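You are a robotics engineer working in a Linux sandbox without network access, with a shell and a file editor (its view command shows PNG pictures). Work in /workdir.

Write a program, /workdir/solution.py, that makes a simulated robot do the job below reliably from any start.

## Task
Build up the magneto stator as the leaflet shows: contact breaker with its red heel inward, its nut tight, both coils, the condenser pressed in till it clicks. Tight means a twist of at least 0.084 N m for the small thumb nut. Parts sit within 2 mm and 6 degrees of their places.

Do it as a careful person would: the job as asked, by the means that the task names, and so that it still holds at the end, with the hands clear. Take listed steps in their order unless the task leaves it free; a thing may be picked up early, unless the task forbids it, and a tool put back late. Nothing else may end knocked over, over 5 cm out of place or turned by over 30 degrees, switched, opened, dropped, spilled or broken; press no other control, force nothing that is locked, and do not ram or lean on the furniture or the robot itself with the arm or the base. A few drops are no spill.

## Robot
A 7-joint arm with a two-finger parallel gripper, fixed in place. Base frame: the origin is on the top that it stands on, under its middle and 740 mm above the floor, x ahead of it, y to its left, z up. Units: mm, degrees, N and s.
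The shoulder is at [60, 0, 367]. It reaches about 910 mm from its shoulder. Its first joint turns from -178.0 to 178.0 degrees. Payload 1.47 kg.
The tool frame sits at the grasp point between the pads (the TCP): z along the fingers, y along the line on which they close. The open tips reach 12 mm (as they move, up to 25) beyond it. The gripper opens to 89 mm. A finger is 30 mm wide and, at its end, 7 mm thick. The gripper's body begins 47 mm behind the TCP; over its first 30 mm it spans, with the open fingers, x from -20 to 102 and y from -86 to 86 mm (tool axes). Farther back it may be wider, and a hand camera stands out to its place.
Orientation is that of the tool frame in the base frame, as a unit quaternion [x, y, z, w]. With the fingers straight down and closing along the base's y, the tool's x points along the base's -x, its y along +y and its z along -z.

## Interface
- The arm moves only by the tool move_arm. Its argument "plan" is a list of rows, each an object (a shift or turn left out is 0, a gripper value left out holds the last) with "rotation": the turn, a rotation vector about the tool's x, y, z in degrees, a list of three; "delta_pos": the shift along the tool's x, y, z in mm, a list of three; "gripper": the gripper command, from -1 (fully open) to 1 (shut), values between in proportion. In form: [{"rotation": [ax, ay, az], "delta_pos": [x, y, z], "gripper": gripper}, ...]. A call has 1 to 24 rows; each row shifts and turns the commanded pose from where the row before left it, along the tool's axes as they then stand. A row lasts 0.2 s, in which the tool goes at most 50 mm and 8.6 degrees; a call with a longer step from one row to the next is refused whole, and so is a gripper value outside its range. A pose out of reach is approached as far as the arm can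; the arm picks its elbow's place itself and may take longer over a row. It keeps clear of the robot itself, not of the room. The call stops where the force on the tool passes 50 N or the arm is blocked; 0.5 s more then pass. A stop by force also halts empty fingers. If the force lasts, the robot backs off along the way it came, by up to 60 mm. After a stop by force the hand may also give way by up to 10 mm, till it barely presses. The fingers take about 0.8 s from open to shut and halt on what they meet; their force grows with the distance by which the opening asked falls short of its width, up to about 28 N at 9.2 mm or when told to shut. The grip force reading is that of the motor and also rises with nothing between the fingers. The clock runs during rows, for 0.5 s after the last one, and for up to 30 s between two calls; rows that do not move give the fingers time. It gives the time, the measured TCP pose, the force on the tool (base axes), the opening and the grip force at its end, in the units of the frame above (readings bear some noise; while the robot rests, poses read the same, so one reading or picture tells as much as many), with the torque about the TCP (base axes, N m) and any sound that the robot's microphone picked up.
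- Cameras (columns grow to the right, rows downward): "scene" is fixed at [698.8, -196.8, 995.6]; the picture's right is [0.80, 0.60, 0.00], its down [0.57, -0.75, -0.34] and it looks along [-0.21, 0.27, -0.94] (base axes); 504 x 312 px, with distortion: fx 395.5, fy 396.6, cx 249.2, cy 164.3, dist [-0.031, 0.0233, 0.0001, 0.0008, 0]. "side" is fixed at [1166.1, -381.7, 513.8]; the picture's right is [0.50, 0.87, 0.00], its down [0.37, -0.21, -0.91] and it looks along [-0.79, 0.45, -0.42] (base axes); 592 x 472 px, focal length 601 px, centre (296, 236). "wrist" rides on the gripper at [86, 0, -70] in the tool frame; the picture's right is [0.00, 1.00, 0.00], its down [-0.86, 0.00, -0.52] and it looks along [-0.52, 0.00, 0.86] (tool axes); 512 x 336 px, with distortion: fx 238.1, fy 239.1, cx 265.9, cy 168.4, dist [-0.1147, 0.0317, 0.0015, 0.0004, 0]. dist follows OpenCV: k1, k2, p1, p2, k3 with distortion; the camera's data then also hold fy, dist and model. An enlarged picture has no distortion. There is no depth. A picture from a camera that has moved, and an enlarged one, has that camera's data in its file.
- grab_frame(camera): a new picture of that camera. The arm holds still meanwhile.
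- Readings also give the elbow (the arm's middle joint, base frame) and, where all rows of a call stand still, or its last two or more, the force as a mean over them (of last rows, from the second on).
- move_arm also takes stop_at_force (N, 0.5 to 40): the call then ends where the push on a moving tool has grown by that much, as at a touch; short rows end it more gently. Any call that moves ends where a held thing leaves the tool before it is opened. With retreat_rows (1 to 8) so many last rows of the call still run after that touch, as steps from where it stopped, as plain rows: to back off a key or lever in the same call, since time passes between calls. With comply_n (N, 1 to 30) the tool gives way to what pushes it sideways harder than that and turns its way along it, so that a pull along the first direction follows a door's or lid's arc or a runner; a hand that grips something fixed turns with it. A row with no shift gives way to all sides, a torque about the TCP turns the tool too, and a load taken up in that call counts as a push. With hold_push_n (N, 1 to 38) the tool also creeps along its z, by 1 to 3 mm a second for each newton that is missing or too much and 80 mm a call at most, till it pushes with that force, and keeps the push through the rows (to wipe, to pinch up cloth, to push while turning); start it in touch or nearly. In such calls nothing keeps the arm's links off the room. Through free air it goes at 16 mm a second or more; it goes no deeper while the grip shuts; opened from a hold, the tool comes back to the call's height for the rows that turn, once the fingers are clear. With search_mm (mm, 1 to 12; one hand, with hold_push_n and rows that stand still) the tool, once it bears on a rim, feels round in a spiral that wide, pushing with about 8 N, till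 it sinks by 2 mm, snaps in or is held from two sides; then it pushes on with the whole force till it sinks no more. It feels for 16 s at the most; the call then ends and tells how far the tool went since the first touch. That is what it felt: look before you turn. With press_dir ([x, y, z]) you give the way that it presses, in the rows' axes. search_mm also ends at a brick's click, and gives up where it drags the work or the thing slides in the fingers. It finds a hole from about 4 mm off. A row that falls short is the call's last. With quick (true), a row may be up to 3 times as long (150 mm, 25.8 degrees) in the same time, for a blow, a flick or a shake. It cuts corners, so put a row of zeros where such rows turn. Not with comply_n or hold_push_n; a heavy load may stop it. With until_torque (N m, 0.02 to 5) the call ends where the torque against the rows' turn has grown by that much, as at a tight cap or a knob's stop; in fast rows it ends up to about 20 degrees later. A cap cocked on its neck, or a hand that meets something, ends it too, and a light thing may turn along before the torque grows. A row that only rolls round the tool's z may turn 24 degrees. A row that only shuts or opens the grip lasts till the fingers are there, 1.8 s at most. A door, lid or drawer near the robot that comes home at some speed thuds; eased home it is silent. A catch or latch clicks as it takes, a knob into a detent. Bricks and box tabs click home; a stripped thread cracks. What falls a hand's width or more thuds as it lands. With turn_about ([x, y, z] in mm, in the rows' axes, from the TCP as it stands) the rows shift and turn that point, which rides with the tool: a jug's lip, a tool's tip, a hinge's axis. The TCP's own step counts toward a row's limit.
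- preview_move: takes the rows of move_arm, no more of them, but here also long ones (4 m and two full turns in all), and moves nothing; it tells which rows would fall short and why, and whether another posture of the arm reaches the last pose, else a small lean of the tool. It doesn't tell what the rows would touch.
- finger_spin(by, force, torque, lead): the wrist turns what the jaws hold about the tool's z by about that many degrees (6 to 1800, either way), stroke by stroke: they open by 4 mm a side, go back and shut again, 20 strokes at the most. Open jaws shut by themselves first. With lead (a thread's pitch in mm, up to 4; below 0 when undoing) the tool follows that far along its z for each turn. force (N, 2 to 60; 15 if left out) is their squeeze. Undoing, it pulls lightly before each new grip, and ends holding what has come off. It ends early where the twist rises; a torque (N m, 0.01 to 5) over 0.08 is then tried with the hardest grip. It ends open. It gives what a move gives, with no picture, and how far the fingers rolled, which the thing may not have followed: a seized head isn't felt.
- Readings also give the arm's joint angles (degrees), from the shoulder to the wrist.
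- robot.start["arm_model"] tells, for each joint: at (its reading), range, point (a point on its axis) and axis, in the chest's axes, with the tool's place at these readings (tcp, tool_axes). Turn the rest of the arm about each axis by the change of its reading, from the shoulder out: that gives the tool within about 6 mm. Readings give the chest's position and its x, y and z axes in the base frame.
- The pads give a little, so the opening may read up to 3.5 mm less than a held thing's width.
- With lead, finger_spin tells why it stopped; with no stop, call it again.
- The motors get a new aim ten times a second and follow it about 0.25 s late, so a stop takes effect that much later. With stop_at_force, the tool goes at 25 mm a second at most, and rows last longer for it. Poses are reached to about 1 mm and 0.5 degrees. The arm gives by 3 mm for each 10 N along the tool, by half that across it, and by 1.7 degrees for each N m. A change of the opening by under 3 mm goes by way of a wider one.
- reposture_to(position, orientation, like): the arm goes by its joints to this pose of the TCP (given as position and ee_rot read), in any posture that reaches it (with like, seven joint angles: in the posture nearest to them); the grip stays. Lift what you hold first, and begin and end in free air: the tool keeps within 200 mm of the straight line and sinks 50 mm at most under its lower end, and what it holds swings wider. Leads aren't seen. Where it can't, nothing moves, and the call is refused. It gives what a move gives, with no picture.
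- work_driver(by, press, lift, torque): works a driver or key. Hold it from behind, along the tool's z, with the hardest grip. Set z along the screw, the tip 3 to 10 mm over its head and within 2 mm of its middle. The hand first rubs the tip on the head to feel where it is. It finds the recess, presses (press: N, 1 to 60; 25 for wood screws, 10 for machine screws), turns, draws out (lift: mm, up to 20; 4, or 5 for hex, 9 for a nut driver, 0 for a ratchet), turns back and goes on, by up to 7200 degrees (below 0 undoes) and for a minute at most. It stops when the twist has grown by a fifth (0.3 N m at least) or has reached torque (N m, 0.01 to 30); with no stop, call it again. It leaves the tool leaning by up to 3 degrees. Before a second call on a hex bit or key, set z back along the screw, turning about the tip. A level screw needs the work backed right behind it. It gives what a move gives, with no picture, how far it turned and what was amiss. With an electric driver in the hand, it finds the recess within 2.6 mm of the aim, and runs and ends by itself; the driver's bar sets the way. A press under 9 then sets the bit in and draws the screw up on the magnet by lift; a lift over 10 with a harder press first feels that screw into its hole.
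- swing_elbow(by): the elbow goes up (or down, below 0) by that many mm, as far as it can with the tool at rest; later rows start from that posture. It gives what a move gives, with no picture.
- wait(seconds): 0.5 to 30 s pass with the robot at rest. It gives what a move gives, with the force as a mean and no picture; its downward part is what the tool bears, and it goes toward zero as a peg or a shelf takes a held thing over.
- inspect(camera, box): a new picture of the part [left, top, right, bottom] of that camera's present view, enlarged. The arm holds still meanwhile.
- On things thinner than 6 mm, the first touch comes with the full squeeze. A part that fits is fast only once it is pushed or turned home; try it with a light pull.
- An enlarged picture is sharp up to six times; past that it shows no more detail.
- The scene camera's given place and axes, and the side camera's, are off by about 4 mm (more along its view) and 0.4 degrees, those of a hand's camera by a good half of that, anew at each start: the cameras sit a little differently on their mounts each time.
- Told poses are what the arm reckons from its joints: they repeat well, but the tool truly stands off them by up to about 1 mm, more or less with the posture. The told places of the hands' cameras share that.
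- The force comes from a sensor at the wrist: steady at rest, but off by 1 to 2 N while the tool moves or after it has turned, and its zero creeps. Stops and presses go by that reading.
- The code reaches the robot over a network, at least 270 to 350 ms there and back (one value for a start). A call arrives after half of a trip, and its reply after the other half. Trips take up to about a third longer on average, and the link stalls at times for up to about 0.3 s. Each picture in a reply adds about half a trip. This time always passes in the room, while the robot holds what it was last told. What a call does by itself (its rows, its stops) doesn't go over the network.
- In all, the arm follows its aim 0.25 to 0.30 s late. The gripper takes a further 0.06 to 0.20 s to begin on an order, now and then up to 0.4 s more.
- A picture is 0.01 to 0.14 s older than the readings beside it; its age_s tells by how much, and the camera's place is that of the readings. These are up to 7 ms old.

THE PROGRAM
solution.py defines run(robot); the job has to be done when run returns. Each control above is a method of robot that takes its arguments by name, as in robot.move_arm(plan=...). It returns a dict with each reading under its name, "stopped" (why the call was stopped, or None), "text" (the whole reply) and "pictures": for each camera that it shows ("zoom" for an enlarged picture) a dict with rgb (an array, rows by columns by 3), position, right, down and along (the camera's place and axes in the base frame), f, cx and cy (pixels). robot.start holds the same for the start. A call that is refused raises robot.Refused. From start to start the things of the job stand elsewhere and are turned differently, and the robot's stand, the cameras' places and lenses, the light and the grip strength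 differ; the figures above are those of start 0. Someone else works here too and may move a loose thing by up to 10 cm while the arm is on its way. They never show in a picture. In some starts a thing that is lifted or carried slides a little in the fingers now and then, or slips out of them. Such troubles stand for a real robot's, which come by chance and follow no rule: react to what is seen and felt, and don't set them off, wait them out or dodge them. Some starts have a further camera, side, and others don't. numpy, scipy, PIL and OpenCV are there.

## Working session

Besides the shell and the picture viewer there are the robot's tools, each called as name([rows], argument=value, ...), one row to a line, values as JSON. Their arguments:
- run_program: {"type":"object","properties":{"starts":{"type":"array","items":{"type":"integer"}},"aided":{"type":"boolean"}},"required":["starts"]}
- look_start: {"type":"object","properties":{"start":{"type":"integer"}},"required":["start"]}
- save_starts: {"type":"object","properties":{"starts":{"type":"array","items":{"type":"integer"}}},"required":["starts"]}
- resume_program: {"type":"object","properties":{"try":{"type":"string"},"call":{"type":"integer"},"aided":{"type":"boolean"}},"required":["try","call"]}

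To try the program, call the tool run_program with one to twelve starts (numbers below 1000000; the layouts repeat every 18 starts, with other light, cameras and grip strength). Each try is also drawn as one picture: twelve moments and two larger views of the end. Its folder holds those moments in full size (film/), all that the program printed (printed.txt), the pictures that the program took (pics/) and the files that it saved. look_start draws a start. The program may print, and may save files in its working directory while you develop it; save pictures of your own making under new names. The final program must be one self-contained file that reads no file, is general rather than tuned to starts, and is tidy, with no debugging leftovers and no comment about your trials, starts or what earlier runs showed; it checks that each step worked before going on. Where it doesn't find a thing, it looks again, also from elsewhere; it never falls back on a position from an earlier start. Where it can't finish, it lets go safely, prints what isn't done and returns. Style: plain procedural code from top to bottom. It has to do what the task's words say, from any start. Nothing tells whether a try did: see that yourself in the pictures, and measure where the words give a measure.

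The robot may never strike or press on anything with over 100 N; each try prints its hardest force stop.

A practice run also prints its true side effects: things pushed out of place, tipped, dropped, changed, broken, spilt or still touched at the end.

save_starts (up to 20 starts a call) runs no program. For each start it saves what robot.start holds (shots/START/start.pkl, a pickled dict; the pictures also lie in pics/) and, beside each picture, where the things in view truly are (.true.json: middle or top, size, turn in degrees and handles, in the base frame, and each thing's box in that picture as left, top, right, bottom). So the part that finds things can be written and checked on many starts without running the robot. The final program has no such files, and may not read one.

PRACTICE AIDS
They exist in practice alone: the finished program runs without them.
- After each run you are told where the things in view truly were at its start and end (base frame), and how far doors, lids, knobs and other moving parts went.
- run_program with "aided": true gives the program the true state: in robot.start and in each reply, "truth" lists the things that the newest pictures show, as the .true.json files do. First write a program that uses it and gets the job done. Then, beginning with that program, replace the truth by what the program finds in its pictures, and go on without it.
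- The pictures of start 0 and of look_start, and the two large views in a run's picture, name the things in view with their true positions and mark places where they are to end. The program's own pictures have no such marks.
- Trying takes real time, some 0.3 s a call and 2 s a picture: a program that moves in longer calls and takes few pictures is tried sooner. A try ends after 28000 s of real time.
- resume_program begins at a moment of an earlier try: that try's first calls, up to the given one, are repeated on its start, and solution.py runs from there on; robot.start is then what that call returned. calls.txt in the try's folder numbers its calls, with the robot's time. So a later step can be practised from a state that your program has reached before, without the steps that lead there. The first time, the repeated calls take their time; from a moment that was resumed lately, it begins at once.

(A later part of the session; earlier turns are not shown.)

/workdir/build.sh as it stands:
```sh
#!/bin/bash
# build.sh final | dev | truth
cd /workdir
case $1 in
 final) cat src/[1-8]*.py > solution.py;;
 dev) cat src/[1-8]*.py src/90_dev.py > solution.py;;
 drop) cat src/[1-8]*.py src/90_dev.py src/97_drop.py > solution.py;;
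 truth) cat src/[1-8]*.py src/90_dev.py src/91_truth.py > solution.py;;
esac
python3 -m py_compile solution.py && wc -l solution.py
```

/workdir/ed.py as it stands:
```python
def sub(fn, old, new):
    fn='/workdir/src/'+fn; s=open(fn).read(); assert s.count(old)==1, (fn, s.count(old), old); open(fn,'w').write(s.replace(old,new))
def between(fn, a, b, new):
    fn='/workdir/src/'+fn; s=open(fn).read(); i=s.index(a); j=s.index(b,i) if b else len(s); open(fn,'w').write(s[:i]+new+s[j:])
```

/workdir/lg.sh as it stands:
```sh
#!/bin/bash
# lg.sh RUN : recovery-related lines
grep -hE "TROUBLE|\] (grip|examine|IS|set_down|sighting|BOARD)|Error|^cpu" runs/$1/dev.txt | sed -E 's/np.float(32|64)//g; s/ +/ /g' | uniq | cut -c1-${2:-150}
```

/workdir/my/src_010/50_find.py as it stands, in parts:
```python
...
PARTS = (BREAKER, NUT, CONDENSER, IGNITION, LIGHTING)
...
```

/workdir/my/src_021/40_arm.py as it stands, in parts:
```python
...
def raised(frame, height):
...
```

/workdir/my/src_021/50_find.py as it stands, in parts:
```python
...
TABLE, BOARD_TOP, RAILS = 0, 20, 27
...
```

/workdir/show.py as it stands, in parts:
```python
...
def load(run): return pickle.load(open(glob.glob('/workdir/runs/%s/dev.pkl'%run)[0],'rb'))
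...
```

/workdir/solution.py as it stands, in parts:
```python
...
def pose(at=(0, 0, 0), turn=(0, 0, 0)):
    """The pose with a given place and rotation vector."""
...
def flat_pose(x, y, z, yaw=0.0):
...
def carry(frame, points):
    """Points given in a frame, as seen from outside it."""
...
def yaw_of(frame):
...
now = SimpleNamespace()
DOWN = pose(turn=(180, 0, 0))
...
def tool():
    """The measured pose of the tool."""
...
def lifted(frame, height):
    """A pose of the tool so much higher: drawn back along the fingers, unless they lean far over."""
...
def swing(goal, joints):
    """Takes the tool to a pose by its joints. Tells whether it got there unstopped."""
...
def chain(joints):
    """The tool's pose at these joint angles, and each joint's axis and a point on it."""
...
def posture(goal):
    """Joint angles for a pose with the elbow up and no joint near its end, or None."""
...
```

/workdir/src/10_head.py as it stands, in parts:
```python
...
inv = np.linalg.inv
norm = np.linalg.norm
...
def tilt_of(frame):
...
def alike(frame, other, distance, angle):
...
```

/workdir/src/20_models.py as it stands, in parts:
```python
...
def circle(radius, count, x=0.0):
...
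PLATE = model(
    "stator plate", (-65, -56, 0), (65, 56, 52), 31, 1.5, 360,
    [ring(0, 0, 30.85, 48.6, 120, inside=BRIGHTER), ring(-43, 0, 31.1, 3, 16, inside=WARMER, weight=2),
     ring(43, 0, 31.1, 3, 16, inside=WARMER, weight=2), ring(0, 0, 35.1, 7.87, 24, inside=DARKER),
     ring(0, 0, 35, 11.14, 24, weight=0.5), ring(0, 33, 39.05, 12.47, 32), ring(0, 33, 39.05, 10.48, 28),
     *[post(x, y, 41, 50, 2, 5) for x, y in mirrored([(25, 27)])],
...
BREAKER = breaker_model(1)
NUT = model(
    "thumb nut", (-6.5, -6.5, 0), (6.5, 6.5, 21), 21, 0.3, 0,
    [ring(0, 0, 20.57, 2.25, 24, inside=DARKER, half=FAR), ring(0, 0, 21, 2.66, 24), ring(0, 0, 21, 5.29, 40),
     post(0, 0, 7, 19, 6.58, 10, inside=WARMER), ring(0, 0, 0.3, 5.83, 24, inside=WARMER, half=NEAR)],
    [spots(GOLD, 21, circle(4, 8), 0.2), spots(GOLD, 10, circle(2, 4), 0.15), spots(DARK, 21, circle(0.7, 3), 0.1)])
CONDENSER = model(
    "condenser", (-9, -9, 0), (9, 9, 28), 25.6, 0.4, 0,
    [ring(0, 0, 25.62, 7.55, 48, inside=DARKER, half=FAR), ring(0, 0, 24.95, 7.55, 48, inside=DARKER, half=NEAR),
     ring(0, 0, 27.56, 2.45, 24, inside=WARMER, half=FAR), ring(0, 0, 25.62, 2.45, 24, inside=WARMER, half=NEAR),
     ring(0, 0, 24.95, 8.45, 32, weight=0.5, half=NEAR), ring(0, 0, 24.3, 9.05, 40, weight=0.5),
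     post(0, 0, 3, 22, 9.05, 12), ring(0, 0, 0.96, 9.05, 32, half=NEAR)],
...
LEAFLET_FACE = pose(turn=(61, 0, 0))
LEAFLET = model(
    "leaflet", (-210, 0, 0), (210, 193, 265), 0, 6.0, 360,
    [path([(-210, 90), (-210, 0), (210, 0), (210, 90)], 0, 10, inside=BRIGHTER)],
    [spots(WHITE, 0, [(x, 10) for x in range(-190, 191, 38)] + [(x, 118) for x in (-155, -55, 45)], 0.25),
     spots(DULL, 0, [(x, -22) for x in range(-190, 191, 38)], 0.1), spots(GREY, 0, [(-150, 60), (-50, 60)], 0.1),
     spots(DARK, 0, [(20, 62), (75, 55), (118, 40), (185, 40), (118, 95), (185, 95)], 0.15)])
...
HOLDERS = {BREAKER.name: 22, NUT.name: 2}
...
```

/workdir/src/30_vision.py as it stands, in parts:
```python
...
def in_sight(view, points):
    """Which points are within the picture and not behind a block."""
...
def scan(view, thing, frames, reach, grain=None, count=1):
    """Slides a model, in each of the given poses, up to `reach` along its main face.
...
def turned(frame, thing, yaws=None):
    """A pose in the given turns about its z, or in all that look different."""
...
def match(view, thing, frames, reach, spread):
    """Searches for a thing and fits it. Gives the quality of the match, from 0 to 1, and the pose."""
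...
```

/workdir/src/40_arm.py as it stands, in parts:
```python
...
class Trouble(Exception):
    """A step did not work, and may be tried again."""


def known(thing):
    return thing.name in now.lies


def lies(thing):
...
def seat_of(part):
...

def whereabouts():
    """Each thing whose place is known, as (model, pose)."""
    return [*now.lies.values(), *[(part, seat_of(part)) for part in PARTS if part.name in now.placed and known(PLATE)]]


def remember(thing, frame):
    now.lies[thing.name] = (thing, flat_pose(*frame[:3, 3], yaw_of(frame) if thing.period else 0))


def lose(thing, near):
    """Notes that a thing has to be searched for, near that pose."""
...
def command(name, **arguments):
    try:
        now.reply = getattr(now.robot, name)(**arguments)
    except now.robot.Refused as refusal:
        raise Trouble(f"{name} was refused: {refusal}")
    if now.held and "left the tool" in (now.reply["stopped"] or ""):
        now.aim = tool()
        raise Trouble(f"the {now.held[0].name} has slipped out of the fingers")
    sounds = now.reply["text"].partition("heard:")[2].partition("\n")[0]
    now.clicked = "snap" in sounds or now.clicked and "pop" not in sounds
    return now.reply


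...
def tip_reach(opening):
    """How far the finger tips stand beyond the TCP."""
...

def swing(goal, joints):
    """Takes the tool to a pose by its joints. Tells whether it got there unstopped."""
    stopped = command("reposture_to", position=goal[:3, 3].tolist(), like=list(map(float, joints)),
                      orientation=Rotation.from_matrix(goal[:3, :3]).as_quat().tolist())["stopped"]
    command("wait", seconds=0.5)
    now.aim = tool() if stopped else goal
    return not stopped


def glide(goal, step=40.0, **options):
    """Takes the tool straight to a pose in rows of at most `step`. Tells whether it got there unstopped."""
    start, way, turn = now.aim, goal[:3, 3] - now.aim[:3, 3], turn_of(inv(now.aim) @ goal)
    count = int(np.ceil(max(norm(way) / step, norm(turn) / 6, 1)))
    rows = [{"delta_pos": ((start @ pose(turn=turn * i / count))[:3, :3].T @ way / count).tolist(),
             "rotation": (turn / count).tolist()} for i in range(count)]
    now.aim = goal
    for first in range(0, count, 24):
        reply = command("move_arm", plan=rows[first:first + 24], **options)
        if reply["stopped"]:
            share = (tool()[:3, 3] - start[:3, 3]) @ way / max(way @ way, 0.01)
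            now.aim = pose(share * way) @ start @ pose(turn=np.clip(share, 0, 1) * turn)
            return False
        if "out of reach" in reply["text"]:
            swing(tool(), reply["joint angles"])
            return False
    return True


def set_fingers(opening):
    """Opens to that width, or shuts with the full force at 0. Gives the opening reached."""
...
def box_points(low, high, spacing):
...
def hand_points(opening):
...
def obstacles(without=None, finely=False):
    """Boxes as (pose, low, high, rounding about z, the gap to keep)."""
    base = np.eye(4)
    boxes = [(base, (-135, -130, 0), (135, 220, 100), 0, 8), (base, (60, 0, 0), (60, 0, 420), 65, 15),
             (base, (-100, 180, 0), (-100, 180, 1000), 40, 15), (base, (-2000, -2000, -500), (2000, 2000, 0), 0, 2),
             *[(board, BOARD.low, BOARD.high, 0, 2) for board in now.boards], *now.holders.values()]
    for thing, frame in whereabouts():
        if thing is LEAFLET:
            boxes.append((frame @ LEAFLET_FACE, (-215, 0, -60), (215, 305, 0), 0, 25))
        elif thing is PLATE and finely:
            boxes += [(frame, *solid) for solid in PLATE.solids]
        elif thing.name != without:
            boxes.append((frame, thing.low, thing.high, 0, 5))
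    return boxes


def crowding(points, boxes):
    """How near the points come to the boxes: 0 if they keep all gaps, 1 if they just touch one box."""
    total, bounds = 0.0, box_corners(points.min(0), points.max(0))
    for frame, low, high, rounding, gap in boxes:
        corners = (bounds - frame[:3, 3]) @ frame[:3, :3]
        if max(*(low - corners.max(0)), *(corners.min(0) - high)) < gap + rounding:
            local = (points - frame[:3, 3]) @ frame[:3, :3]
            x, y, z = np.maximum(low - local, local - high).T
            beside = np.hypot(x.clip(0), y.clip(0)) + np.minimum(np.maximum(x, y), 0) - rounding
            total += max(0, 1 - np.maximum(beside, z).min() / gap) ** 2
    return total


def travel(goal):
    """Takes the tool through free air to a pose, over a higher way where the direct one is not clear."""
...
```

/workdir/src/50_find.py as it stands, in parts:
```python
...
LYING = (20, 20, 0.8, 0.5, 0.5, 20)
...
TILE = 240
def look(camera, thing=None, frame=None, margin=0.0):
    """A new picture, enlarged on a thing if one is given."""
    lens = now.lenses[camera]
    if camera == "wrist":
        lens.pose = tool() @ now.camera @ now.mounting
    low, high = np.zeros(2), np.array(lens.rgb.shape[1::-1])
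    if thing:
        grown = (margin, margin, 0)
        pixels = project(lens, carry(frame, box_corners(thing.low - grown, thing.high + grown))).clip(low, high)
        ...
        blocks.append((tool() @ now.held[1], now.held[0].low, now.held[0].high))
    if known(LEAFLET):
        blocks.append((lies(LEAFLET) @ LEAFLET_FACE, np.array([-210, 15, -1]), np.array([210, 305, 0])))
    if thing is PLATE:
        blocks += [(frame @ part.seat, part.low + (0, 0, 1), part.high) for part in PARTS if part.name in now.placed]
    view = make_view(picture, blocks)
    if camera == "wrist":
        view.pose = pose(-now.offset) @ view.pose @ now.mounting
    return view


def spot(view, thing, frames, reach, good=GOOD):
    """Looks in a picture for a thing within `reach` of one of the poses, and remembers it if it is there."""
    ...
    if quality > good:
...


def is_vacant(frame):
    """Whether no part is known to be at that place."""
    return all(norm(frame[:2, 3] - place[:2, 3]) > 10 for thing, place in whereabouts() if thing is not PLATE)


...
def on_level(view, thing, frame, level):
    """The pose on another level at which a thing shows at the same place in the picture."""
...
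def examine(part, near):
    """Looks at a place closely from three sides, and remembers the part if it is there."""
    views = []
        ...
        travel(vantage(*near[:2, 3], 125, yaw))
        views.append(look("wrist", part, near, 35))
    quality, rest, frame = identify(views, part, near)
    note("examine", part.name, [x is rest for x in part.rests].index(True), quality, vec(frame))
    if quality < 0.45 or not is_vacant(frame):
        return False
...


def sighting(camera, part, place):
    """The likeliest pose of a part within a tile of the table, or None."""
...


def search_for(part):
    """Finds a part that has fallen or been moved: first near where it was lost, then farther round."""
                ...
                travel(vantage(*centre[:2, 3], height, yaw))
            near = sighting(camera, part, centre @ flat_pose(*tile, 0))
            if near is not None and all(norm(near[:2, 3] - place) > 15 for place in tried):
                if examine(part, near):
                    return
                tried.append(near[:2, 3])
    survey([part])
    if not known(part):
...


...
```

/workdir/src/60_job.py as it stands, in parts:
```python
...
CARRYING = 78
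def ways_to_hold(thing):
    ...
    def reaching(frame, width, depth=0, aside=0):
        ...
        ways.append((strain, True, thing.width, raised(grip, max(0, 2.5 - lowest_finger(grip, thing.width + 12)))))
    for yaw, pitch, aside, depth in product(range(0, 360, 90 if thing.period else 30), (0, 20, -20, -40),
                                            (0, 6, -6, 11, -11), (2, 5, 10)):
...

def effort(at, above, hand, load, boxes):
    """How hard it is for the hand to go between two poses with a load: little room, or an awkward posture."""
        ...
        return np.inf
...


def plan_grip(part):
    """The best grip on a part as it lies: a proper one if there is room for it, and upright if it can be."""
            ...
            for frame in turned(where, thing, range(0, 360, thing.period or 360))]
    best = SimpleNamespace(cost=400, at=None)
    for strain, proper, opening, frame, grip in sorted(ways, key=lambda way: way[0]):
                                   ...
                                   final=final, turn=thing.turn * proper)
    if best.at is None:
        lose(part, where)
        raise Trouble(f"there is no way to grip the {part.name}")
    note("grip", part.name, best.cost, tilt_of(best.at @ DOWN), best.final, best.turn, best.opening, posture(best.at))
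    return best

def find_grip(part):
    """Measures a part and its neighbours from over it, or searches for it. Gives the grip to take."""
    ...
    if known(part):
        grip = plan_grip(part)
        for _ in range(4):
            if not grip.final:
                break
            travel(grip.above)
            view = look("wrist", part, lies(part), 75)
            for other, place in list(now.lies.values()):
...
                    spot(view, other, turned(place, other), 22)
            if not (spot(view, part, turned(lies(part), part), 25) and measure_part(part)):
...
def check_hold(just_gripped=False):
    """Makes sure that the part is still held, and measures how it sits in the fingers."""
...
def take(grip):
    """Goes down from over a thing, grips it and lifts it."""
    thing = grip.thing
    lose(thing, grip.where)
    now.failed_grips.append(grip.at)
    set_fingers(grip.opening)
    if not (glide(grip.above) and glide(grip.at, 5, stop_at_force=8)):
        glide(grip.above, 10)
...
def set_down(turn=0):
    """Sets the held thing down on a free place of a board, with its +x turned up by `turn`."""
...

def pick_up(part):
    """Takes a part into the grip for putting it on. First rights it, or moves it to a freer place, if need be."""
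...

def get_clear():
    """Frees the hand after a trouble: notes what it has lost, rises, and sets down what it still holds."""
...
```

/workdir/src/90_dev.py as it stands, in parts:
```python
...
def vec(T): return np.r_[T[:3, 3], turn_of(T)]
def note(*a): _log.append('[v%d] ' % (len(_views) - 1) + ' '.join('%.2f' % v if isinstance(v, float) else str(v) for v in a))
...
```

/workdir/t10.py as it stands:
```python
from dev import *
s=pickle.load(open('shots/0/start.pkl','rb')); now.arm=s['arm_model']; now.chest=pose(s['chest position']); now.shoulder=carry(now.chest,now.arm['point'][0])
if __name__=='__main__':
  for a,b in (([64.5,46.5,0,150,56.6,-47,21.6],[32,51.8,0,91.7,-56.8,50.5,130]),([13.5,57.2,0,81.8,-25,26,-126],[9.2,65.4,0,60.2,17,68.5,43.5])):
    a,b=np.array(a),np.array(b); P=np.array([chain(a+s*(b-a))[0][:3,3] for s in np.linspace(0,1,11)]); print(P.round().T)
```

View /workdir/my/a.png

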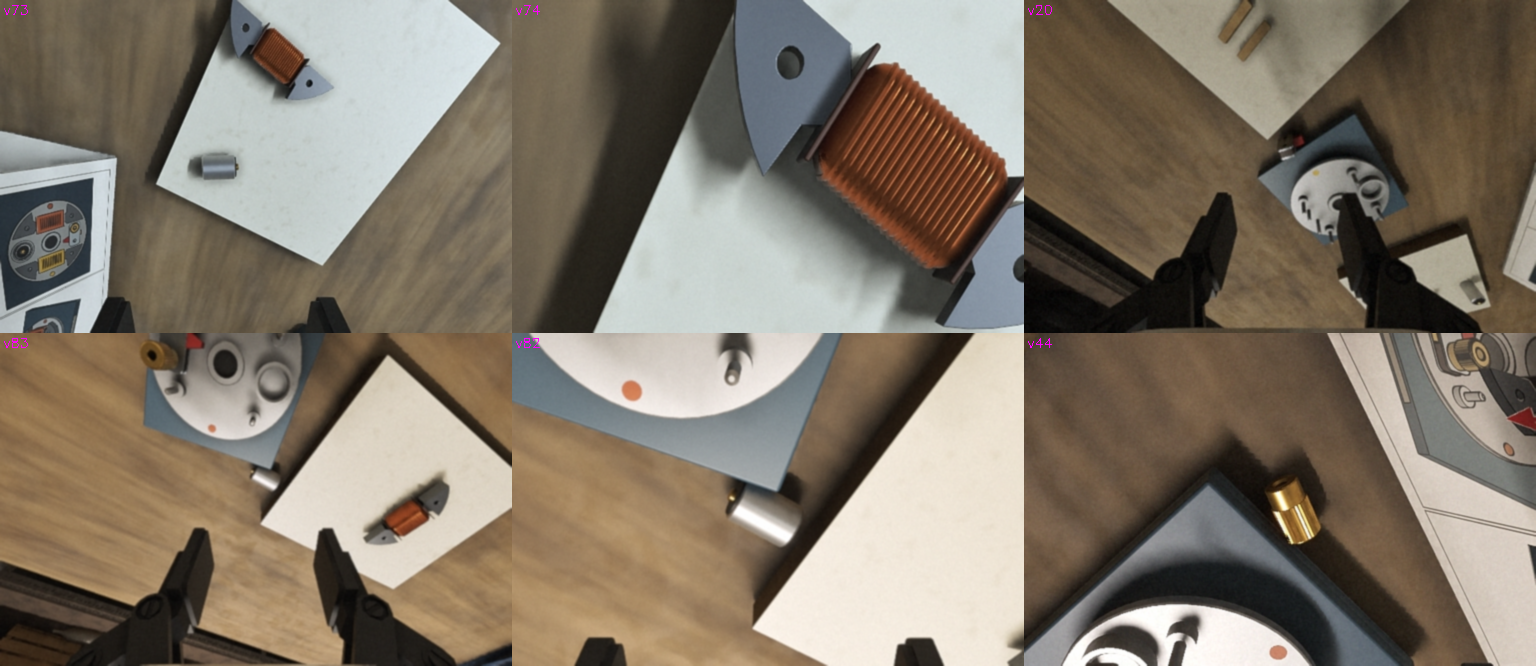

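```bash
cd /workdir; grep -B8 -A3 -m1 "v81. TROUBLE" runs/021_start0/dev.txt | cut -c1-170; tail -32 runs/021_start0/calls.txt | head -14; cat src/96_exp.py | head -20; python3 show.py 021_start0 v82 v83
```

```text
  > repost t405 p[724.7, 153.4, 108.1] F[0.0, -0.2, -0.2] Tz0.03 op60.4/0  
  > wait t406 p[724.7, 153.1, 108.3] F[0.1, -0.2, -0.1] Tz0.03 op60.4/0  
  > move_a3 t408 p[724.7, 153.1, 108.2] F[0.0, 0.1, -0.2] Tz0.02 op39.5/0  
  > move_a1 t409 p[724.7, 153.1, 108.2] F[0.3, 0.0, -0.2] Tz0.02 op39.5/0  
  > move_a11 t412 p[743.2, 147.7, 61.1] F[-0.7, -0.4, 3.7] Tz0.01 op39.5/0  
  > move_a3 t414 p[743.7, 147.5, 61.7] F[0.9, 0.3, 4.5] Tz0.0 op31.9/27  
  > move_a5 t416 p[723.4, 153.1, 108.3] F[0.3, 0.3, -0.9] Tz-0.02 op31.9/27  
[v81] set_down condenser 0 9.29 [ 669.98  165.14   20.     -0.      0.   -132.73] [ 9.19 65.37  0.   60.2  17.11 68.51 43.55]
[v81] TROUBLE reposture_to was refused: it found no way there; nothing moved
  > move_a1 t418 p[722.2, 154.3, 115.3] F[0.6, 0.5, -1.0] Tz-0.04 op31.9/26  
[v81] set_down condenser 0 9.25 [ 669.98  165.14   20.     -0.      0.   -132.73] [ 9.19 65.37  0.   60.2  17.11 68.51 43.55]
[v81] TROUBLE reposture_to was refused: it found no way there; nothing moved
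236 376.0 s wait
237 376.3 s inspect
238 377.9 s inspect
239 378.7 s inspect
240 379.5 s inspect
241 380.5 s inspect
242 384.3 s reposture_to
243 385.7 s wait
244 386.1 s inspect
245 389.6 s reposture_to
246 391.0 s wait
247 391.3 s inspect
248 395.0 s reposture_to
249 396.3 s wait

def setup(robot):
    vars(now).clear()
    now.robot, now.reply, now.arm = robot, robot.start, robot.start.get("arm_model")
    now.aim, now.held, now.lies, now.placed, now.done, now.clicked = tool(), None, {}, set(), set(), False
def nut_yaw():
    t = {x['name']: x for x in now.reply.get('truth') or []}
    return t.get('small thumb nut', {}).get('yaw')
def _run(robot):
    setup(robot)
    def back(to=-40):
        set_fingers(21)
        glide(now.aim @ pose(turn=(0, 0, max(-170, to - now.reply["joint angles"][6]))))
        rest = command('wait', seconds=1)['ft_torque'][2]
        set_fingers(0)
        return rest
    def turn(rate, rows, level=None):
        y0 = yaw_of(tool())
        r = command('move_arm', plan=[{'rotation': [0, 0, rate]}] * rows, **({'until_torque': level} if level else {}))
        now.aim = flat_pose(*now.aim[:3, 3], yaw_of(tool())) @ DOWNTraceback (most recent call last):
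  File "/workdir/show.py", line 12, in <module>
    if a[0]=='v': ims.append(draw(getview(D,int(a[1:])),[],1,a)); continue
                                  ~~~~~~~^^^^^^^^^^^^^^
  File "/workdir/show.py", line 7, in getview
    d=D['views'][i]; v=make_view(d['pic'],blocks=d['blocks']); v.pose=d['pose']; return v
      ~~~~~~~~~~^^^
IndexError: list index out of range
```

```bash
cd /workdir; tail -18 runs/021_start0/calls.txt | tr '\n' ';'; cat > src/96_exp.py <<'E'

def _run(robot):
    vars(now).clear()
    s = robot.start
    now.robot, now.reply = robot, s
    now.arm = s.get("arm_model") or ARM; now.chest = pose(s["chest position"])
    now.shoulder = carry(now.chest, now.arm["point"][0])
    now.aim, now.held, now.lies, now.placed, now.done, now.clicked = tool(), None, {}, set(), set(), False
    home, hj = tool(), np.array(s['joint angles']); print(hj, vec(home))
    at = chain(np.array([9.19, 65.37, 0, 60.2, 17.11, 68.51, 43.55]))[0]
    def attempt(name, goal, j=None):
        j = posture(goal) if j is None else j
        try:
            swing(goal, j); print(name, 'ok', j.round(), np.round(now.reply['joint angles'])); swing(home, hj)
        except Trouble as e: print(name, 'refused', j.round())
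    for h in (58, 80, 120): attempt('h%d' % h, lifted(at, h))
    for yaw in (45, 90, 170): attempt('roll%d' % yaw, home @ flat_pose(0, 0, 0, yaw))
    attempt('shift', pose((-50, 0, 0)) @ home)
    attempt('upright', flat_pose(670, 160, 110, yaw_of(home)) @ DOWN)
E
python3 - <<'E'
import pickle
s=pickle.load(open('/workdir/shots/0/start.pkl','rb')); open('/workdir/src/96_exp.py','a').write('ARM = %r\n'%s['arm_model'])
E
cat src/[1-8]*.py src/90_dev.py src/96_exp.py > solution.py
```

```text
250 396.6 s inspect;251 400.2 s inspect;252 402.2 s wait;253 404.9 s reposture_to;254 406.2 s wait;255 408.0 s move_arm;256 409.1 s move_arm;257 412.2 s move_arm;258 414.3 s move_arm;259 416.1 s move_arm;260 417.9 s move_arm;261 419.7 s move_arm;262 421.6 s move_arm;263 423.4 s move_arm;264 425.2 s move_arm;265 427.0 s move_arm;266 428.8 s move_arm;267 430.6 s move_arm;
```

resume_program(try="021_start0", call=259)

```text
start 0: the program ran to its end; ended at 417 s after 2 calls; force stops 0; side effects: st light is still touched; picture: runs/022_start0/film.png
truly, at the start (base frame, mm): stator plate middle [507.0, -23.0, 26.0], turned 74.0 degrees; ignition coil middle [183.0, 130.0, 30.0], turned 158.0 degrees; lighting coil middle [748.0, 148.0, 30.0], turned 160.0 degrees; contact breaker middle [296.0, 50.0, 32.0], turned 9.0 degrees; small thumb nut middle [295.0, 123.0, 31.0], turned 1.0 degrees; condenser middle [646.0, 71.0, 34.0], turned 173.0 degrees; stator parts board middle [261.0, 82.0, 14.0], turned 2.0 degrees
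truly, at the end (base frame, mm): stator plate middle [441.0, -11.0, 26.0], turned 65.0 degrees; ignition coil middle [183.0, 130.0, 30.0], turned 158.0 degrees; lighting coil middle [730.0, 151.0, 77.0], turned 161.0 degrees; contact breaker middle [465.0, -23.0, 36.0], turned 65.0 degrees; small thumb nut middle [472.0, -17.0, 56.0], turned -99.0 degrees; condenser middle [588.0, 97.0, 9.0], turned 146.0 degrees; stator fittings board middle [719.0, 107.0, 10.0], turned -13.0 degrees; stator leaflet middle [435.0, 336.0, 133.0], turned 2.0 degrees
[  13.3   48.1    1.7   89.1  -26.3   28.7 -124.7] [724.   153.   108.    27.02 158.06  -4.88]
h58 refused [ 8. 63.  0. 54. 16. 77. 45.]
h80 refused [ 7. 64.  0. 50. 16. 81. 45.]
                ~~~~~~~^^^^^^^^^^^^^^^^^^^^^^^^^^
  File "solution.py", line 1479, in attempt
    swing(goal, j); print(name, 'ok', j.round(), np.round(now.reply['joint angles'])); swing(home, hj)
    ~~~~~^^^^^^^^^
  File "solution.py", line 573, in swing
    stopped = command("reposture_to", position=goal[:3, 3].tolist(), like=list(map(float, joints)),
                                                                               ~~~^^^^^^^^^^^^^^^
TypeError: 'NoneType' object is not iterable
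```

```bash
cd /workdir; python3 - <<'E'
from ed import *
between('96_exp.py','    for h in (58','ARM =','''    for yaw in (45, 90, 170): attempt('roll%d' % yaw, home @ flat_pose(0, 0, 0, yaw), hj + np.r_[0, 0, 0, 0, 0, 0, yaw])
    attempt('upright', flat_pose(670, 160, 110, yaw_of(home)) @ DOWN)
    j = posture(lifted(at, 58))
    for share in (0.25, 0.5, 0.75, 1):
        k = hj + share * (j - hj); attempt('share%.2f %s' % (share, chain(k)[0][:3, 3].round()), chain(k)[0], k)
    k = j.copy(); k[6] = hj[6]; attempt('no roll', chain(k)[0], k)
    attempt('nearer', pose((-60, 0, 0)) @ lifted(at, 58))
    attempt('nearer high', pose((-60, 0, 80)) @ lifted(at, 58))
    attempt('aside', pose((0, -100, 0)) @ lifted(at, 58))
''')
E
cat src/[1-8]*.py src/90_dev.py src/96_exp.py > solution.py
```

```text
(no output)
```

resume_program(try="021_start0", call=259)

```text
start 0: the program ran to its end; ended at 504 s after 42 calls; force stops 0; side effects: st light is still touched; picture: runs/023_start0/film.png
truly, at the start (base frame, mm): stator plate middle [507.0, -23.0, 26.0], turned 74.0 degrees; ignition coil middle [183.0, 130.0, 30.0], turned 158.0 degrees; lighting coil middle [748.0, 148.0, 30.0], turned 160.0 degrees; contact breaker middle [296.0, 50.0, 32.0], turned 9.0 degrees; small thumb nut middle [295.0, 123.0, 31.0], turned 1.0 degrees; condenser middle [646.0, 71.0, 34.0], turned 173.0 degrees; stator parts board middle [261.0, 82.0, 14.0], turned 2.0 degrees
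truly, at the end (base frame, mm): stator plate middle [441.0, -11.0, 26.0], turned 65.0 degrees; ignition coil middle [183.0, 130.0, 30.0], turned 158.0 degrees; lighting coil middle [729.0, 151.0, 76.0], turned 161.0 degrees; contact breaker middle [465.0, -23.0, 36.0], turned 65.0 degrees; small thumb nut middle [472.0, -17.0, 56.0], turned -99.0 degrees; condenser middle [588.0, 97.0, 9.0], turned 146.0 degrees; stator fittings board middle [719.0, 107.0, 10.0], turned -13.0 degrees; stator leaflet middle [435.0, 336.0, 133.0], turned 2.0 degrees
[  13.3   48.1    1.7   89.1  -26.3   28.7 -124.7] [724.   153.   108.    27.02 158.06  -4.88]
roll45 ok [ 13.  48.   2.  89. -26.  29. -80.] [ 13.  48.   2.  89. -27.  29. -80.]
roll90 ok [ 13.  48.   2.  89. -26.  29. -35.] [ 13.  48.   2.  89. -26.  29. -35.]
roll170 ok [ 13.  48.   2.  89. -26.  29.  45.] [ 14.  48.   0.  89. -25.  28.  44.]
upright ok [  15.   47.    0.   86.    0.   48. -146.] [  14.   47.    2.   86.   -2.   48. -145.]
share0.25 [726. 125. 101.] ok [ 12.  52.   1.  80. -16.  41. -82.] [ 12.  52.   1.  80. -16.  41. -82.]
share0.50 [718. 116.  96.] ok [ 10.  56.   1.  71.  -5.  53. -40.] [ 10.  56.   1.  72.  -5.  52. -40.]
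share0.75 [704. 124.  99.] ok [ 9. 60.  0. 63.  5. 65.  2.] [10. 60. -1. 62.  7. 65.  2.]
share1.00 [689. 145. 113.] refused [ 8. 63.  0. 54. 16. 77. 45.]
no roll ok [   8.   63.    0.   54.   16.   77. -125.] [   6.   63.    2.   54.   14.   76. -124.]
nearer ok [ 9. 48.  0. 81. 17. 65. 42.] [ 9. 48. -0. 81. 18. 65. 42.]
nearer high ok [ 8. 41.  0. 80. 16. 73. 44.] [ 8. 41.  0. 79. 16. 73. 44.]
aside refused [-1. 62.  0. 57. 14. 78. 37.]
```

```bash
cd /workdir; python3 - <<'E'
from ed import *
between('40_arm.py','def swing(goal','def glide(','''def swing(goal, joints, splits=2):
    """Takes the tool to a pose by its joints, in shorter legs if need be. Tells whether it got there unstopped."""
    try:
        stopped = command("reposture_to", position=goal[:3, 3].tolist(), like=list(map(float, joints)),
                          orientation=Rotation.from_matrix(goal[:3, :3]).as_quat().tolist())["stopped"]
    except Refusal:
        if not splits:
            raise
        halfway = np.add(now.reply["joint angles"], joints) / 2
        return swing(chain(halfway)[0], halfway, splits - 1) and swing(goal, joints, splits - 1)
    command("wait", seconds=0.5)
    now.aim = tool() if stopped else goal
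    return not stopped


''')
sub('40_arm.py','''    """A step did not work, and may be tried again."""
''','''    """A step did not work, and may be tried again."""


class Refusal(Trouble):
    """The robot would not make a move."""
''')
sub('40_arm.py','raise Trouble(f"{name} was refused','raise Refusal(f"{name} was refused')
between('40_arm.py','def whereabouts','def remember','''def known_parts():
    """Each part whose place is known, as (model, pose)."""
    loose = [now.lies[part.name] for part in PARTS if known(part)]
    return loose + [(part, seat_of(part)) for part in PARTS if part.name in now.placed and known(PLATE)]


''')
between('40_arm.py','    for thing, frame in whereabouts():','def crowding','''    if known(LEAFLET):
        boxes.append((lies(LEAFLET) @ LEAFLET_FACE, (-215, 0, -60), (215, 305, 0), 0, 25))
    if known(PLATE):
        boxes += [(lies(PLATE), *solid) for solid in (PLATE.solids if finely else [(PLATE.low, PLATE.high, 0, 5)])]
    return boxes + [(frame, thing.low, thing.high, 0, 5) for thing, frame in known_parts() if thing.name != without]


''')
sub('50_find.py','for thing, place in whereabouts() if thing is not PLATE)','for _, place in known_parts())')
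sub('50_find.py','''def spot(view''','''def look_past_parts(camera, thing, frame, margin):
    """An enlarged picture in which the parts whose places are known are masked."""
    view = look(camera, thing, frame, margin)
    view.blocks += [(place, other.low, other.high) for other, place in known_parts()]
    return view


def spot(view''')
sub('50_find.py','views.append(look("wrist", part, near, 35))','views.append(look_past_parts("wrist", part, near, 35))')
sub('50_find.py','quality < 0.45 or','quality < 0.52 or')
between('50_find.py','def sighting(','def search_for(','''def sighting(camera, part, tile, tried):
    """The likeliest pose of a part within a tile of the table, away from the places already tried, or None."""
    view = look_past_parts(camera, part, tile, TILE / 2)
    if not in_sight(view, carry(tile, [(x, y, 0) for x, y in circle(TILE / 2.5, 8)])).any():
        return None
    rough = [(*entry, rest) for rest in part.rests for entry in scan(view, rest, turned(tile, rest), TILE / 2 + 10, count=4)]
    best, looked = (0.45, None), []
    for score, frame, rest in sorted(rough, key=lambda entry: -entry[0]):
        if score < 0.3 or best[0] > 0.65 or len(looked) == 6:
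            break
        if all(norm(frame[:2, 3] - place[:2, 3]) > 15 for place in looked + tried):
            looked.append(frame)
            close = look_past_parts(camera, rest, frame, 20)
            for other, level in product(part.rests, (TABLE, BOARD_TOP + 5)):
                found = match(close, other, turned(on_level(view, rest, frame, level), other), 15, LYING)
                best = max(best, found, key=lambda entry: entry[0])
            note("sighting", camera, [x is rest for x in part.rests].index(True), score, best[0], vec(frame))
    return best[1]


''')
sub('50_find.py','''            near = sighting(camera, part, centre @ flat_pose(*tile, 0))
            if near is not None and all(norm(near[:2, 3] - place) > 15 for place in tried):
                if examine(part, near):
                    return
                tried.append(near[:2, 3])
''','''            near = sighting(camera, part, centre @ flat_pose(*tile, 0), tried)
            if near is not None:
                if examine(part, near):
                    return
                tried.append(near)
''')
between('60_job.py','    for yaw, pitch, aside, depth in product','def effort','''    waist = (*(thing.low + thing.high)[:2] / 2, 0.65 * thing.top)
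    for yaw, pitch, aside, depth in product(range(0, 360, 90 if thing.period else 30), (0, 20, -20, -40),
                                            (0, 7, -7, 12, -12, 15, -15)[:7 if thing.period else 5], (2, 4, 9)):
        width = (thing.high - thing.low)[0 if yaw % 180 else 1]
        if width < 40:
            grip = reaching(pose(waist, (0, 0, yaw)) @ pose(turn=(0, pitch, 0)), width, depth, aside)
            ways.append((85 + abs(pitch) / 2 + aside ** 2 / 8 - 2 * depth, False, width, grip))
    return ways


''')
sub('60_job.py','''    return cost + sum(np.clip(16 - 2 * joints[5], 0, 30) for joints in postures) + abs(postures[0][6] - now.reply["joint angles"][6]) / 90
''','''    cost += sum(np.clip(12 - 2 * joints[5], 0, 30) + max(0, 70 - joints[3]) / 2 for joints in postures)
    return cost + abs(postures[0][6] - now.reply["joint angles"][6]) / 90
''')
sub('60_job.py','best = SimpleNamespace(cost=400, at=None)','best = SimpleNamespace(cost=np.inf, final=False)')
sub('60_job.py','''    if best.at is None:
        lose(part, where)
        raise Trouble(f"there is no way to grip the {part.name}")
    note("grip", part.name, best.cost, tilt_of(best.at @ DOWN), best.final, best.turn, best.opening, posture(best.at))
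''','''    note("grip", part.name, best.cost, best.cost < 999 and (round(tilt_of(best.at @ DOWN)), best.final, best.turn, best.opening, posture(best.at).round()))
''')
sub('60_job.py','''            for other, place in list(now.lies.values()):
                if other.name != part.name and other is not PLATE and other is not LEAFLET and norm(place[:2, 3] - lies(part)[:2, 3]) < 90:
''','''            for other, place in known_parts():
                if other is not part and known(other) and norm(place[:2, 3] - lies(part)[:2, 3]) < 90:
''')
sub('60_job.py','''    grip = plan_grip(part)
    travel(grip.above)
    return grip
''','''    return plan_grip(part)
''')
sub('60_job.py','''    thing = grip.thing
    lose(thing, grip.where)
''','''    thing = grip.thing
    if not alike(now.aim, grip.above, 10, 12):
        travel(grip.above)
    lose(thing, grip.where)
''')
between('60_job.py','def pick_up(part):','def get_clear','''def drag_clear(part):
    """Draws a part that is too hemmed in for a grip away from its neighbours, with the finger tips pressed on it."""
    thing, where = now.lies[part.name]
    boxes, hand, best = obstacles(part.name, finely=True), hand_points(0), (300, None, None)
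    body, room = (carry(where, box_points(thing.low + (-rim, -rim, 4), thing.high + (rim, rim, 0), 4)) for rim in (-1, 12))
    top = carry(where, (*(thing.low + thing.high)[:2] / 2, thing.high[2]))
    for yaw in range(0, 360, 30):
        frame = flat_pose(*top, yaw)
        strain = 20 * crowding(body + 4 * frame[:3, 0], boxes) + 3 * crowding(room + 16 * frame[:3, 0], boxes)
        for ahead, aside, flip in product((0, 5, 10), (0, 4, -4), (0, 180)):
            at = frame @ flat_pose(ahead, aside, tip_reach(0), flip) @ DOWN
            pull = pose((26 - 1.7 * ahead) * frame[:3, 0])
            cost = strain + 2 * (ahead + abs(aside)) + 20 * sum(alike(at, failed, 3, 10) for failed in now.failed_grips)
            if cost < best[0]:
                best = min(best, (cost + effort(at, pull @ at, hand, hand[:1], boxes), at, pull), key=lambda entry: entry[0])
    _, at, pull = best
    note("drag", part.name, best[0], at is not None and (vec(inv(where) @ at), pull[:2, 3]))
    if at is None:
        return
    set_fingers(0)
    travel(raised(at, CARRYING - where[2, 3]))
    lose(part, where)
    now.failed_grips.append(at)
    if glide(raised(at, 6), 8, stop_at_force=6):
        glide(raised(at, -4), 1, stop_at_force=3)
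        glide(pull @ now.aim, 2, hold_push_n=4)
    now.aim = tool()
    glide(raised(at, CARRYING - where[2, 3]) if now.reply["stopped"] else raised(now.aim, CARRYING - where[2, 3]), 10)


def pick_up(part):
    """Takes a part into the grip for putting it on. First rights it, or moves it to a freer place, if need be."""
    for attempt in range(9):
        grip = find_grip(part)
        if grip.cost > 170 + 20 * attempt:
            drag_clear(part)
            continue
        if part.name in HOLDERS:
            now.holders.setdefault(part.name, (flat_pose(*grip.where[:2, 3], TABLE), (0, 0, 0), (0, 0, RAILS), HOLDERS[part.name], 2))
        take(grip)
        if grip.final:
            return check_hold()
        set_down(grip.turn)
    raise Trouble(f"the {part.name} cannot be got into a good grip")


''')
sub('60_job.py','glide(raised(at, CARRYING - where[2, 3]) if now.reply["stopped"] else raised(now.aim, CARRYING - where[2, 3]), 10)','glide(raised(now.aim, CARRYING - where[2, 3]), 10)')
E
sed -i 's/(grip|examine/(grip|drag|examine/' lg.sh
cat > t11.py <<'E'
from t10 import *
import dev
dev.note=lambda *a:print(*a)
def setup(plate,boards,leaf):
    now.lies,now.placed,now.holders,now.failed_grips,now.held={},set(),{},[],None
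    now.reply={'joint angles':[0]*7,'opening':60}; remember(PLATE,flat_pose(*plate)); remember(LEAFLET,flat_pose(*leaf)); now.boards=[flat_pose(*b) for b in boards]
class Stop(Exception): pass
def stop(*a): raise Stop
dev.set_fingers=stop
for name,args,part,ri,at in (('s4',((517,103,0,-75),[(708,90,0,3),(276,87,0,-20)],(431,250,0,0)),CONDENSER,1,(588.5,42.7,0,-176)),('s15',((466,131,0,101),[(257,86,0,16),(678,99,0,-8)],(449,250,0,-3)),NUT,1,(424.6,199.8,0,-8.7)),('s1',((453,218,0,8),[(245,239,0,17),(690,257,0,5)],(520,430,0,-10)),BREAKER,2,(381.2,197.8,0,-7.8))):
    setup(*args); now.lies[part.name]=(part.rests[ri],flat_pose(*at)); t=time.process_time(); g=plan_grip(part); print('  t',time.process_time()-t); t=time.process_time()
    try: drag_clear(part)
    except Stop: pass
    print('  t',time.process_time()-t)
E
python3 t11.py
```

```text
grip condenser 426.1687836552829 (40, False, 0, np.float64(30.0), array([  5.,  49.,   0., 135.,   1., -44.,   0.]))
  t 0.764723065
drag condenser 17.19295583400011 (array([   1.  ,    0.  ,   42.5 ,   84.5 , -158.93,   -0.  ]), array([-13.  , -22.52]))
  t 0.19550249500000016
grip thumb nut 141.5387938509079 (0, False, 0, np.float64(27.0), array([ 30.,  31.,   0., 136.,   0.,  13., 129.]))
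  t 0.797159833
drag thumb nut 23.592004119617197 (array([ -6.25,   7.8 ,  37.5 , 162.26, -77.92,  -0.  ]), array([-4.5 ,  7.79]))
  t 0.24071829700000036
grip contact breaker 98.77259907487706 (0, False, 0, np.float64(36.5), array([ 32.,  24.,   0., 146.,   0.,  10.,  40.]))
  t 0.29766017599999994
drag contact breaker 73.88557491346236 (array([  0.  ,   3.75,  54.5 , 118.33, 135.64,   0.  ]), array([ -0., -26.]))
  t 0.07035066300000015
```

```bash
cd /workdir; ./build.sh drop
```

```text
1557 solution.py
```

run_program(starts=[0,1,4,15,6,10], aided=true)

```text
start 0: the program ran to its end; ended at 1513 s after 981 calls; force stops 0; side effects: none; picture: runs/024_start0/film.png
truly, at the start (base frame, mm): stator plate middle [507.0, -23.0, 26.0], turned 74.0 degrees; ignition coil middle [183.0, 130.0, 30.0], turned 158.0 degrees; lighting coil middle [748.0, 148.0, 30.0], turned 160.0 degrees; contact breaker middle [296.0, 50.0, 32.0], turned 9.0 degrees; small thumb nut middle [295.0, 123.0, 31.0], turned 1.0 degrees; condenser middle [646.0, 71.0, 34.0], turned 173.0 degrees; stator parts board middle [261.0, 82.0, 14.0], turned 2.0 degrees
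truly, at the end (base frame, mm): stator plate middle [507.0, -23.0, 26.0], turned 74.0 degrees; ignition coil middle [499.0, -50.0, 42.0], turned -106.0 degrees; lighting coil middle [515.0, 4.0, 42.0], turned 74.0 degrees; contact breaker middle [533.0, -31.0, 36.0], turned 73.0 degrees; small thumb nut middle [539.0, -24.0, 56.0], turned -135.0 degrees; condenser middle [476.0, -14.0, 45.0], turned 130.0 degrees; stator fittings board middle [719.0, 107.0, 10.0], turned -13.0 degrees; stator parts board middle [261.0, 82.0, 14.0], turned 2.0 degrees; stator leaflet middle [435.0, 336.0, 133.0], turned 2.0 degrees

start 1: the program did not end by itself; ended at 673 s after 352 calls; force stops 0; side effects: none; picture: runs/024_start1/film.png
truly, at the start (base frame, mm): stator plate middle [453.0, 218.0, 26.0], turned 8.0 degrees; ignition coil middle [192.0, 194.0, 30.0], turned 67.0 degrees; lighting coil middle [709.0, 238.0, 30.0], turned 12.0 degrees; contact breaker middle [287.0, 218.0, 32.0], turned 25.0 degrees; small thumb nut middle [267.0, 287.0, 31.0], turned 17.0 degrees; condenser middle [692.0, 321.0, 34.0], turned -23.0 degrees; stator leaflet middle [533.0, 512.0, 133.0], turned -10.0 degrees; stator parts board middle [245.0, 239.0, 14.0], turned 17.0 degrees; stator fittings board middle [690.0, 257.0, 10.0], turned 5.0 degrees
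truly, at the end (base frame, mm): stator plate middle [453.0, 218.0, 26.0], turned 8.0 degrees; ignition coil middle [192.0, 194.0, 30.0], turned 67.0 degrees; lighting coil middle [709.0, 238.0, 30.0], turned 12.0 degrees; contact breaker middle [373.0, 249.0, 13.0], turned 108.0 degrees; small thumb nut middle [267.0, 287.0, 31.0], turned 17.0 degrees; condenser middle [692.0, 321.0, 34.0], turned -23.0 degrees; stator parts board middle [245.0, 239.0, 14.0], turned 17.0 degrees

start 4: the program did not end by itself; ended at 3577 s after 1846 calls; force stops 0; side effects: none; picture: runs/024_start4/film.png
truly, at the start (base frame, mm): stator plate middle [517.0, 103.0, 26.0], turned -76.0 degrees; ignition coil middle [269.0, 117.0, 30.0], turned 148.0 degrees; lighting coil middle [722.0, 91.0, 30.0], turned -5.0 degrees; contact breaker middle [297.0, 44.0, 32.0], turned -12.0 degrees; small thumb nut middle [322.0, 112.0, 31.0], turned -20.0 degrees; condenser middle [628.0, 18.0, 34.0], turned 131.0 degrees
truly, at the end (base frame, mm): stator plate middle [517.0, 103.0, 26.0], turned -76.0 degrees; ignition coil middle [269.0, 117.0, 30.0], turned 148.0 degrees; lighting coil middle [722.0, 91.0, 30.0], turned -5.0 degrees; contact breaker middle [370.0, 7.0, 9.0], turned 110.0 degrees; small thumb nut middle [322.0, 112.0, 31.0], turned -20.0 degrees; condenser middle [628.0, 18.0, 34.0], turned 131.0 degrees; stator parts board middle [276.0, 87.0, 14.0], turned -20.0 degrees; stator leaflet middle [431.0, 327.0, 133.0], turned 0.0 degrees

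start 15: the program ran to its end; ended at 1271 s after 739 calls; force stops 0; side effects: none; picture: runs/024_start15/film.png
truly, at the start (base frame, mm): stator plate middle [466.0, 131.0, 26.0], turned 101.0 degrees; ignition coil middle [211.0, 10.0, 30.0], turned 119.0 degrees; lighting coil middle [701.0, 90.0, 30.0], turned 150.0 degrees; contact breaker middle [299.0, 64.0, 32.0], turned 24.0 degrees; small thumb nut middle [279.0, 134.0, 31.0], turned 16.0 degrees; condenser middle [614.0, 40.0, 34.0], turned -166.0 degrees; stator leaflet middle [449.0, 331.0, 133.0], turned -3.0 degrees; stator parts board middle [257.0, 86.0, 14.0], turned 16.0 degrees; stator fittings board middle [678.0, 99.0, 10.0], turned -8.0 degrees
truly, at the end (base frame, mm): stator plate middle [489.0, 61.0, 26.0], turned 101.0 degrees; ignition coil middle [494.0, 33.0, 42.0], turned -79.0 degrees; lighting coil middle [483.0, 88.0, 42.0], turned 101.0 degrees; contact breaker middle [515.0, 66.0, 36.0], turned 100.0 degrees; small thumb nut middle [518.0, 74.0, 56.0], turned 132.0 degrees; condenser middle [456.0, 55.0, 45.0], turned 89.0 degrees; stator leaflet middle [449.0, 331.0, 133.0], turned -3.0 degrees; stator fittings board middle [678.0, 99.0, 10.0], turned -8.0 degrees; stator parts board middle [257.0, 86.0, 14.0], turned 16.0 degrees

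start 6: the program ran to its end; ended at 1171 s after 654 calls; force stops 0; side effects: none; picture: runs/024_start6/film.png
truly, at the start (base frame, mm): stator plate middle [516.0, 74.0, 26.0], turned -169.0 degrees; ignition coil middle [272.0, 79.0, 30.0], turned 17.0 degrees; lighting coil middle [688.0, 115.0, 30.0], turned -107.0 degrees; contact breaker middle [322.0, 13.0, 32.0], turned -4.0 degrees; small thumb nut middle [338.0, 84.0, 31.0], turned -12.0 degrees; condenser middle [638.0, -20.0, 34.0], turned 80.0 degrees; stator leaflet middle [531.0, 307.0, 133.0], turned 10.0 degrees
truly, at the end (base frame, mm): stator plate middle [513.0, 73.0, 26.0], turned -169.0 degrees; ignition coil middle [540.0, 79.0, 42.0], turned 11.0 degrees; lighting coil middle [485.0, 68.0, 42.0], turned -169.0 degrees; contact breaker middle [508.0, 100.0, 36.0], turned -170.0 degrees; small thumb nut middle [499.0, 102.0, 56.0], turned -154.0 degrees; condenser middle [519.0, 41.0, 45.0], turned 44.0 degrees; stator leaflet middle [531.0, 307.0, 133.0], turned 10.0 degrees; stator parts board middle [294.0, 52.0, 14.0], turned -12.0 degrees; stator fittings board middle [725.0, 49.0, 10.0], turned -6.0 degrees

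start 10: the program ran to its end; ended at 1568 s after 866 calls; force stops 0; side effects: none; picture: runs/024_start10/film.png
truly, at the start (base frame, mm): stator plate middle [463.0, 107.0, 26.0], turned -16.0 degrees; ignition coil middle [211.0, 280.0, 30.0], turned 80.0 degrees; lighting coil middle [666.0, 173.0, 30.0], turned -83.0 degrees; contact breaker middle [288.0, 170.0, 32.0], turned 0.0 degrees; small thumb nut middle [299.0, 242.0, 31.0], turned -8.0 degrees; condenser middle [765.0, 169.0, 34.0], turned 37.0 degrees
truly, at the end (base frame, mm): stator plate middle [463.0, 107.0, 26.0], turned -16.0 degrees; ignition coil middle [436.0, 115.0, 42.0], turned 164.0 degrees; lighting coil middle [490.0, 99.0, 42.0], turned -16.0 degrees; contact breaker middle [456.0, 82.0, 36.0], turned -15.0 degrees; small thumb nut middle [462.0, 75.0, 56.0], turned 110.0 degrees; condenser middle [472.0, 139.0, 45.0], turned 143.0 degrees; stator fittings board middle [679.0, 219.0, 10.0], turned 1.0 degrees; stator parts board middle [259.0, 207.0, 14.0], turned -8.0 degrees; stator leaflet middle [398.0, 427.0, 133.0], turned 2.0 degrees
```

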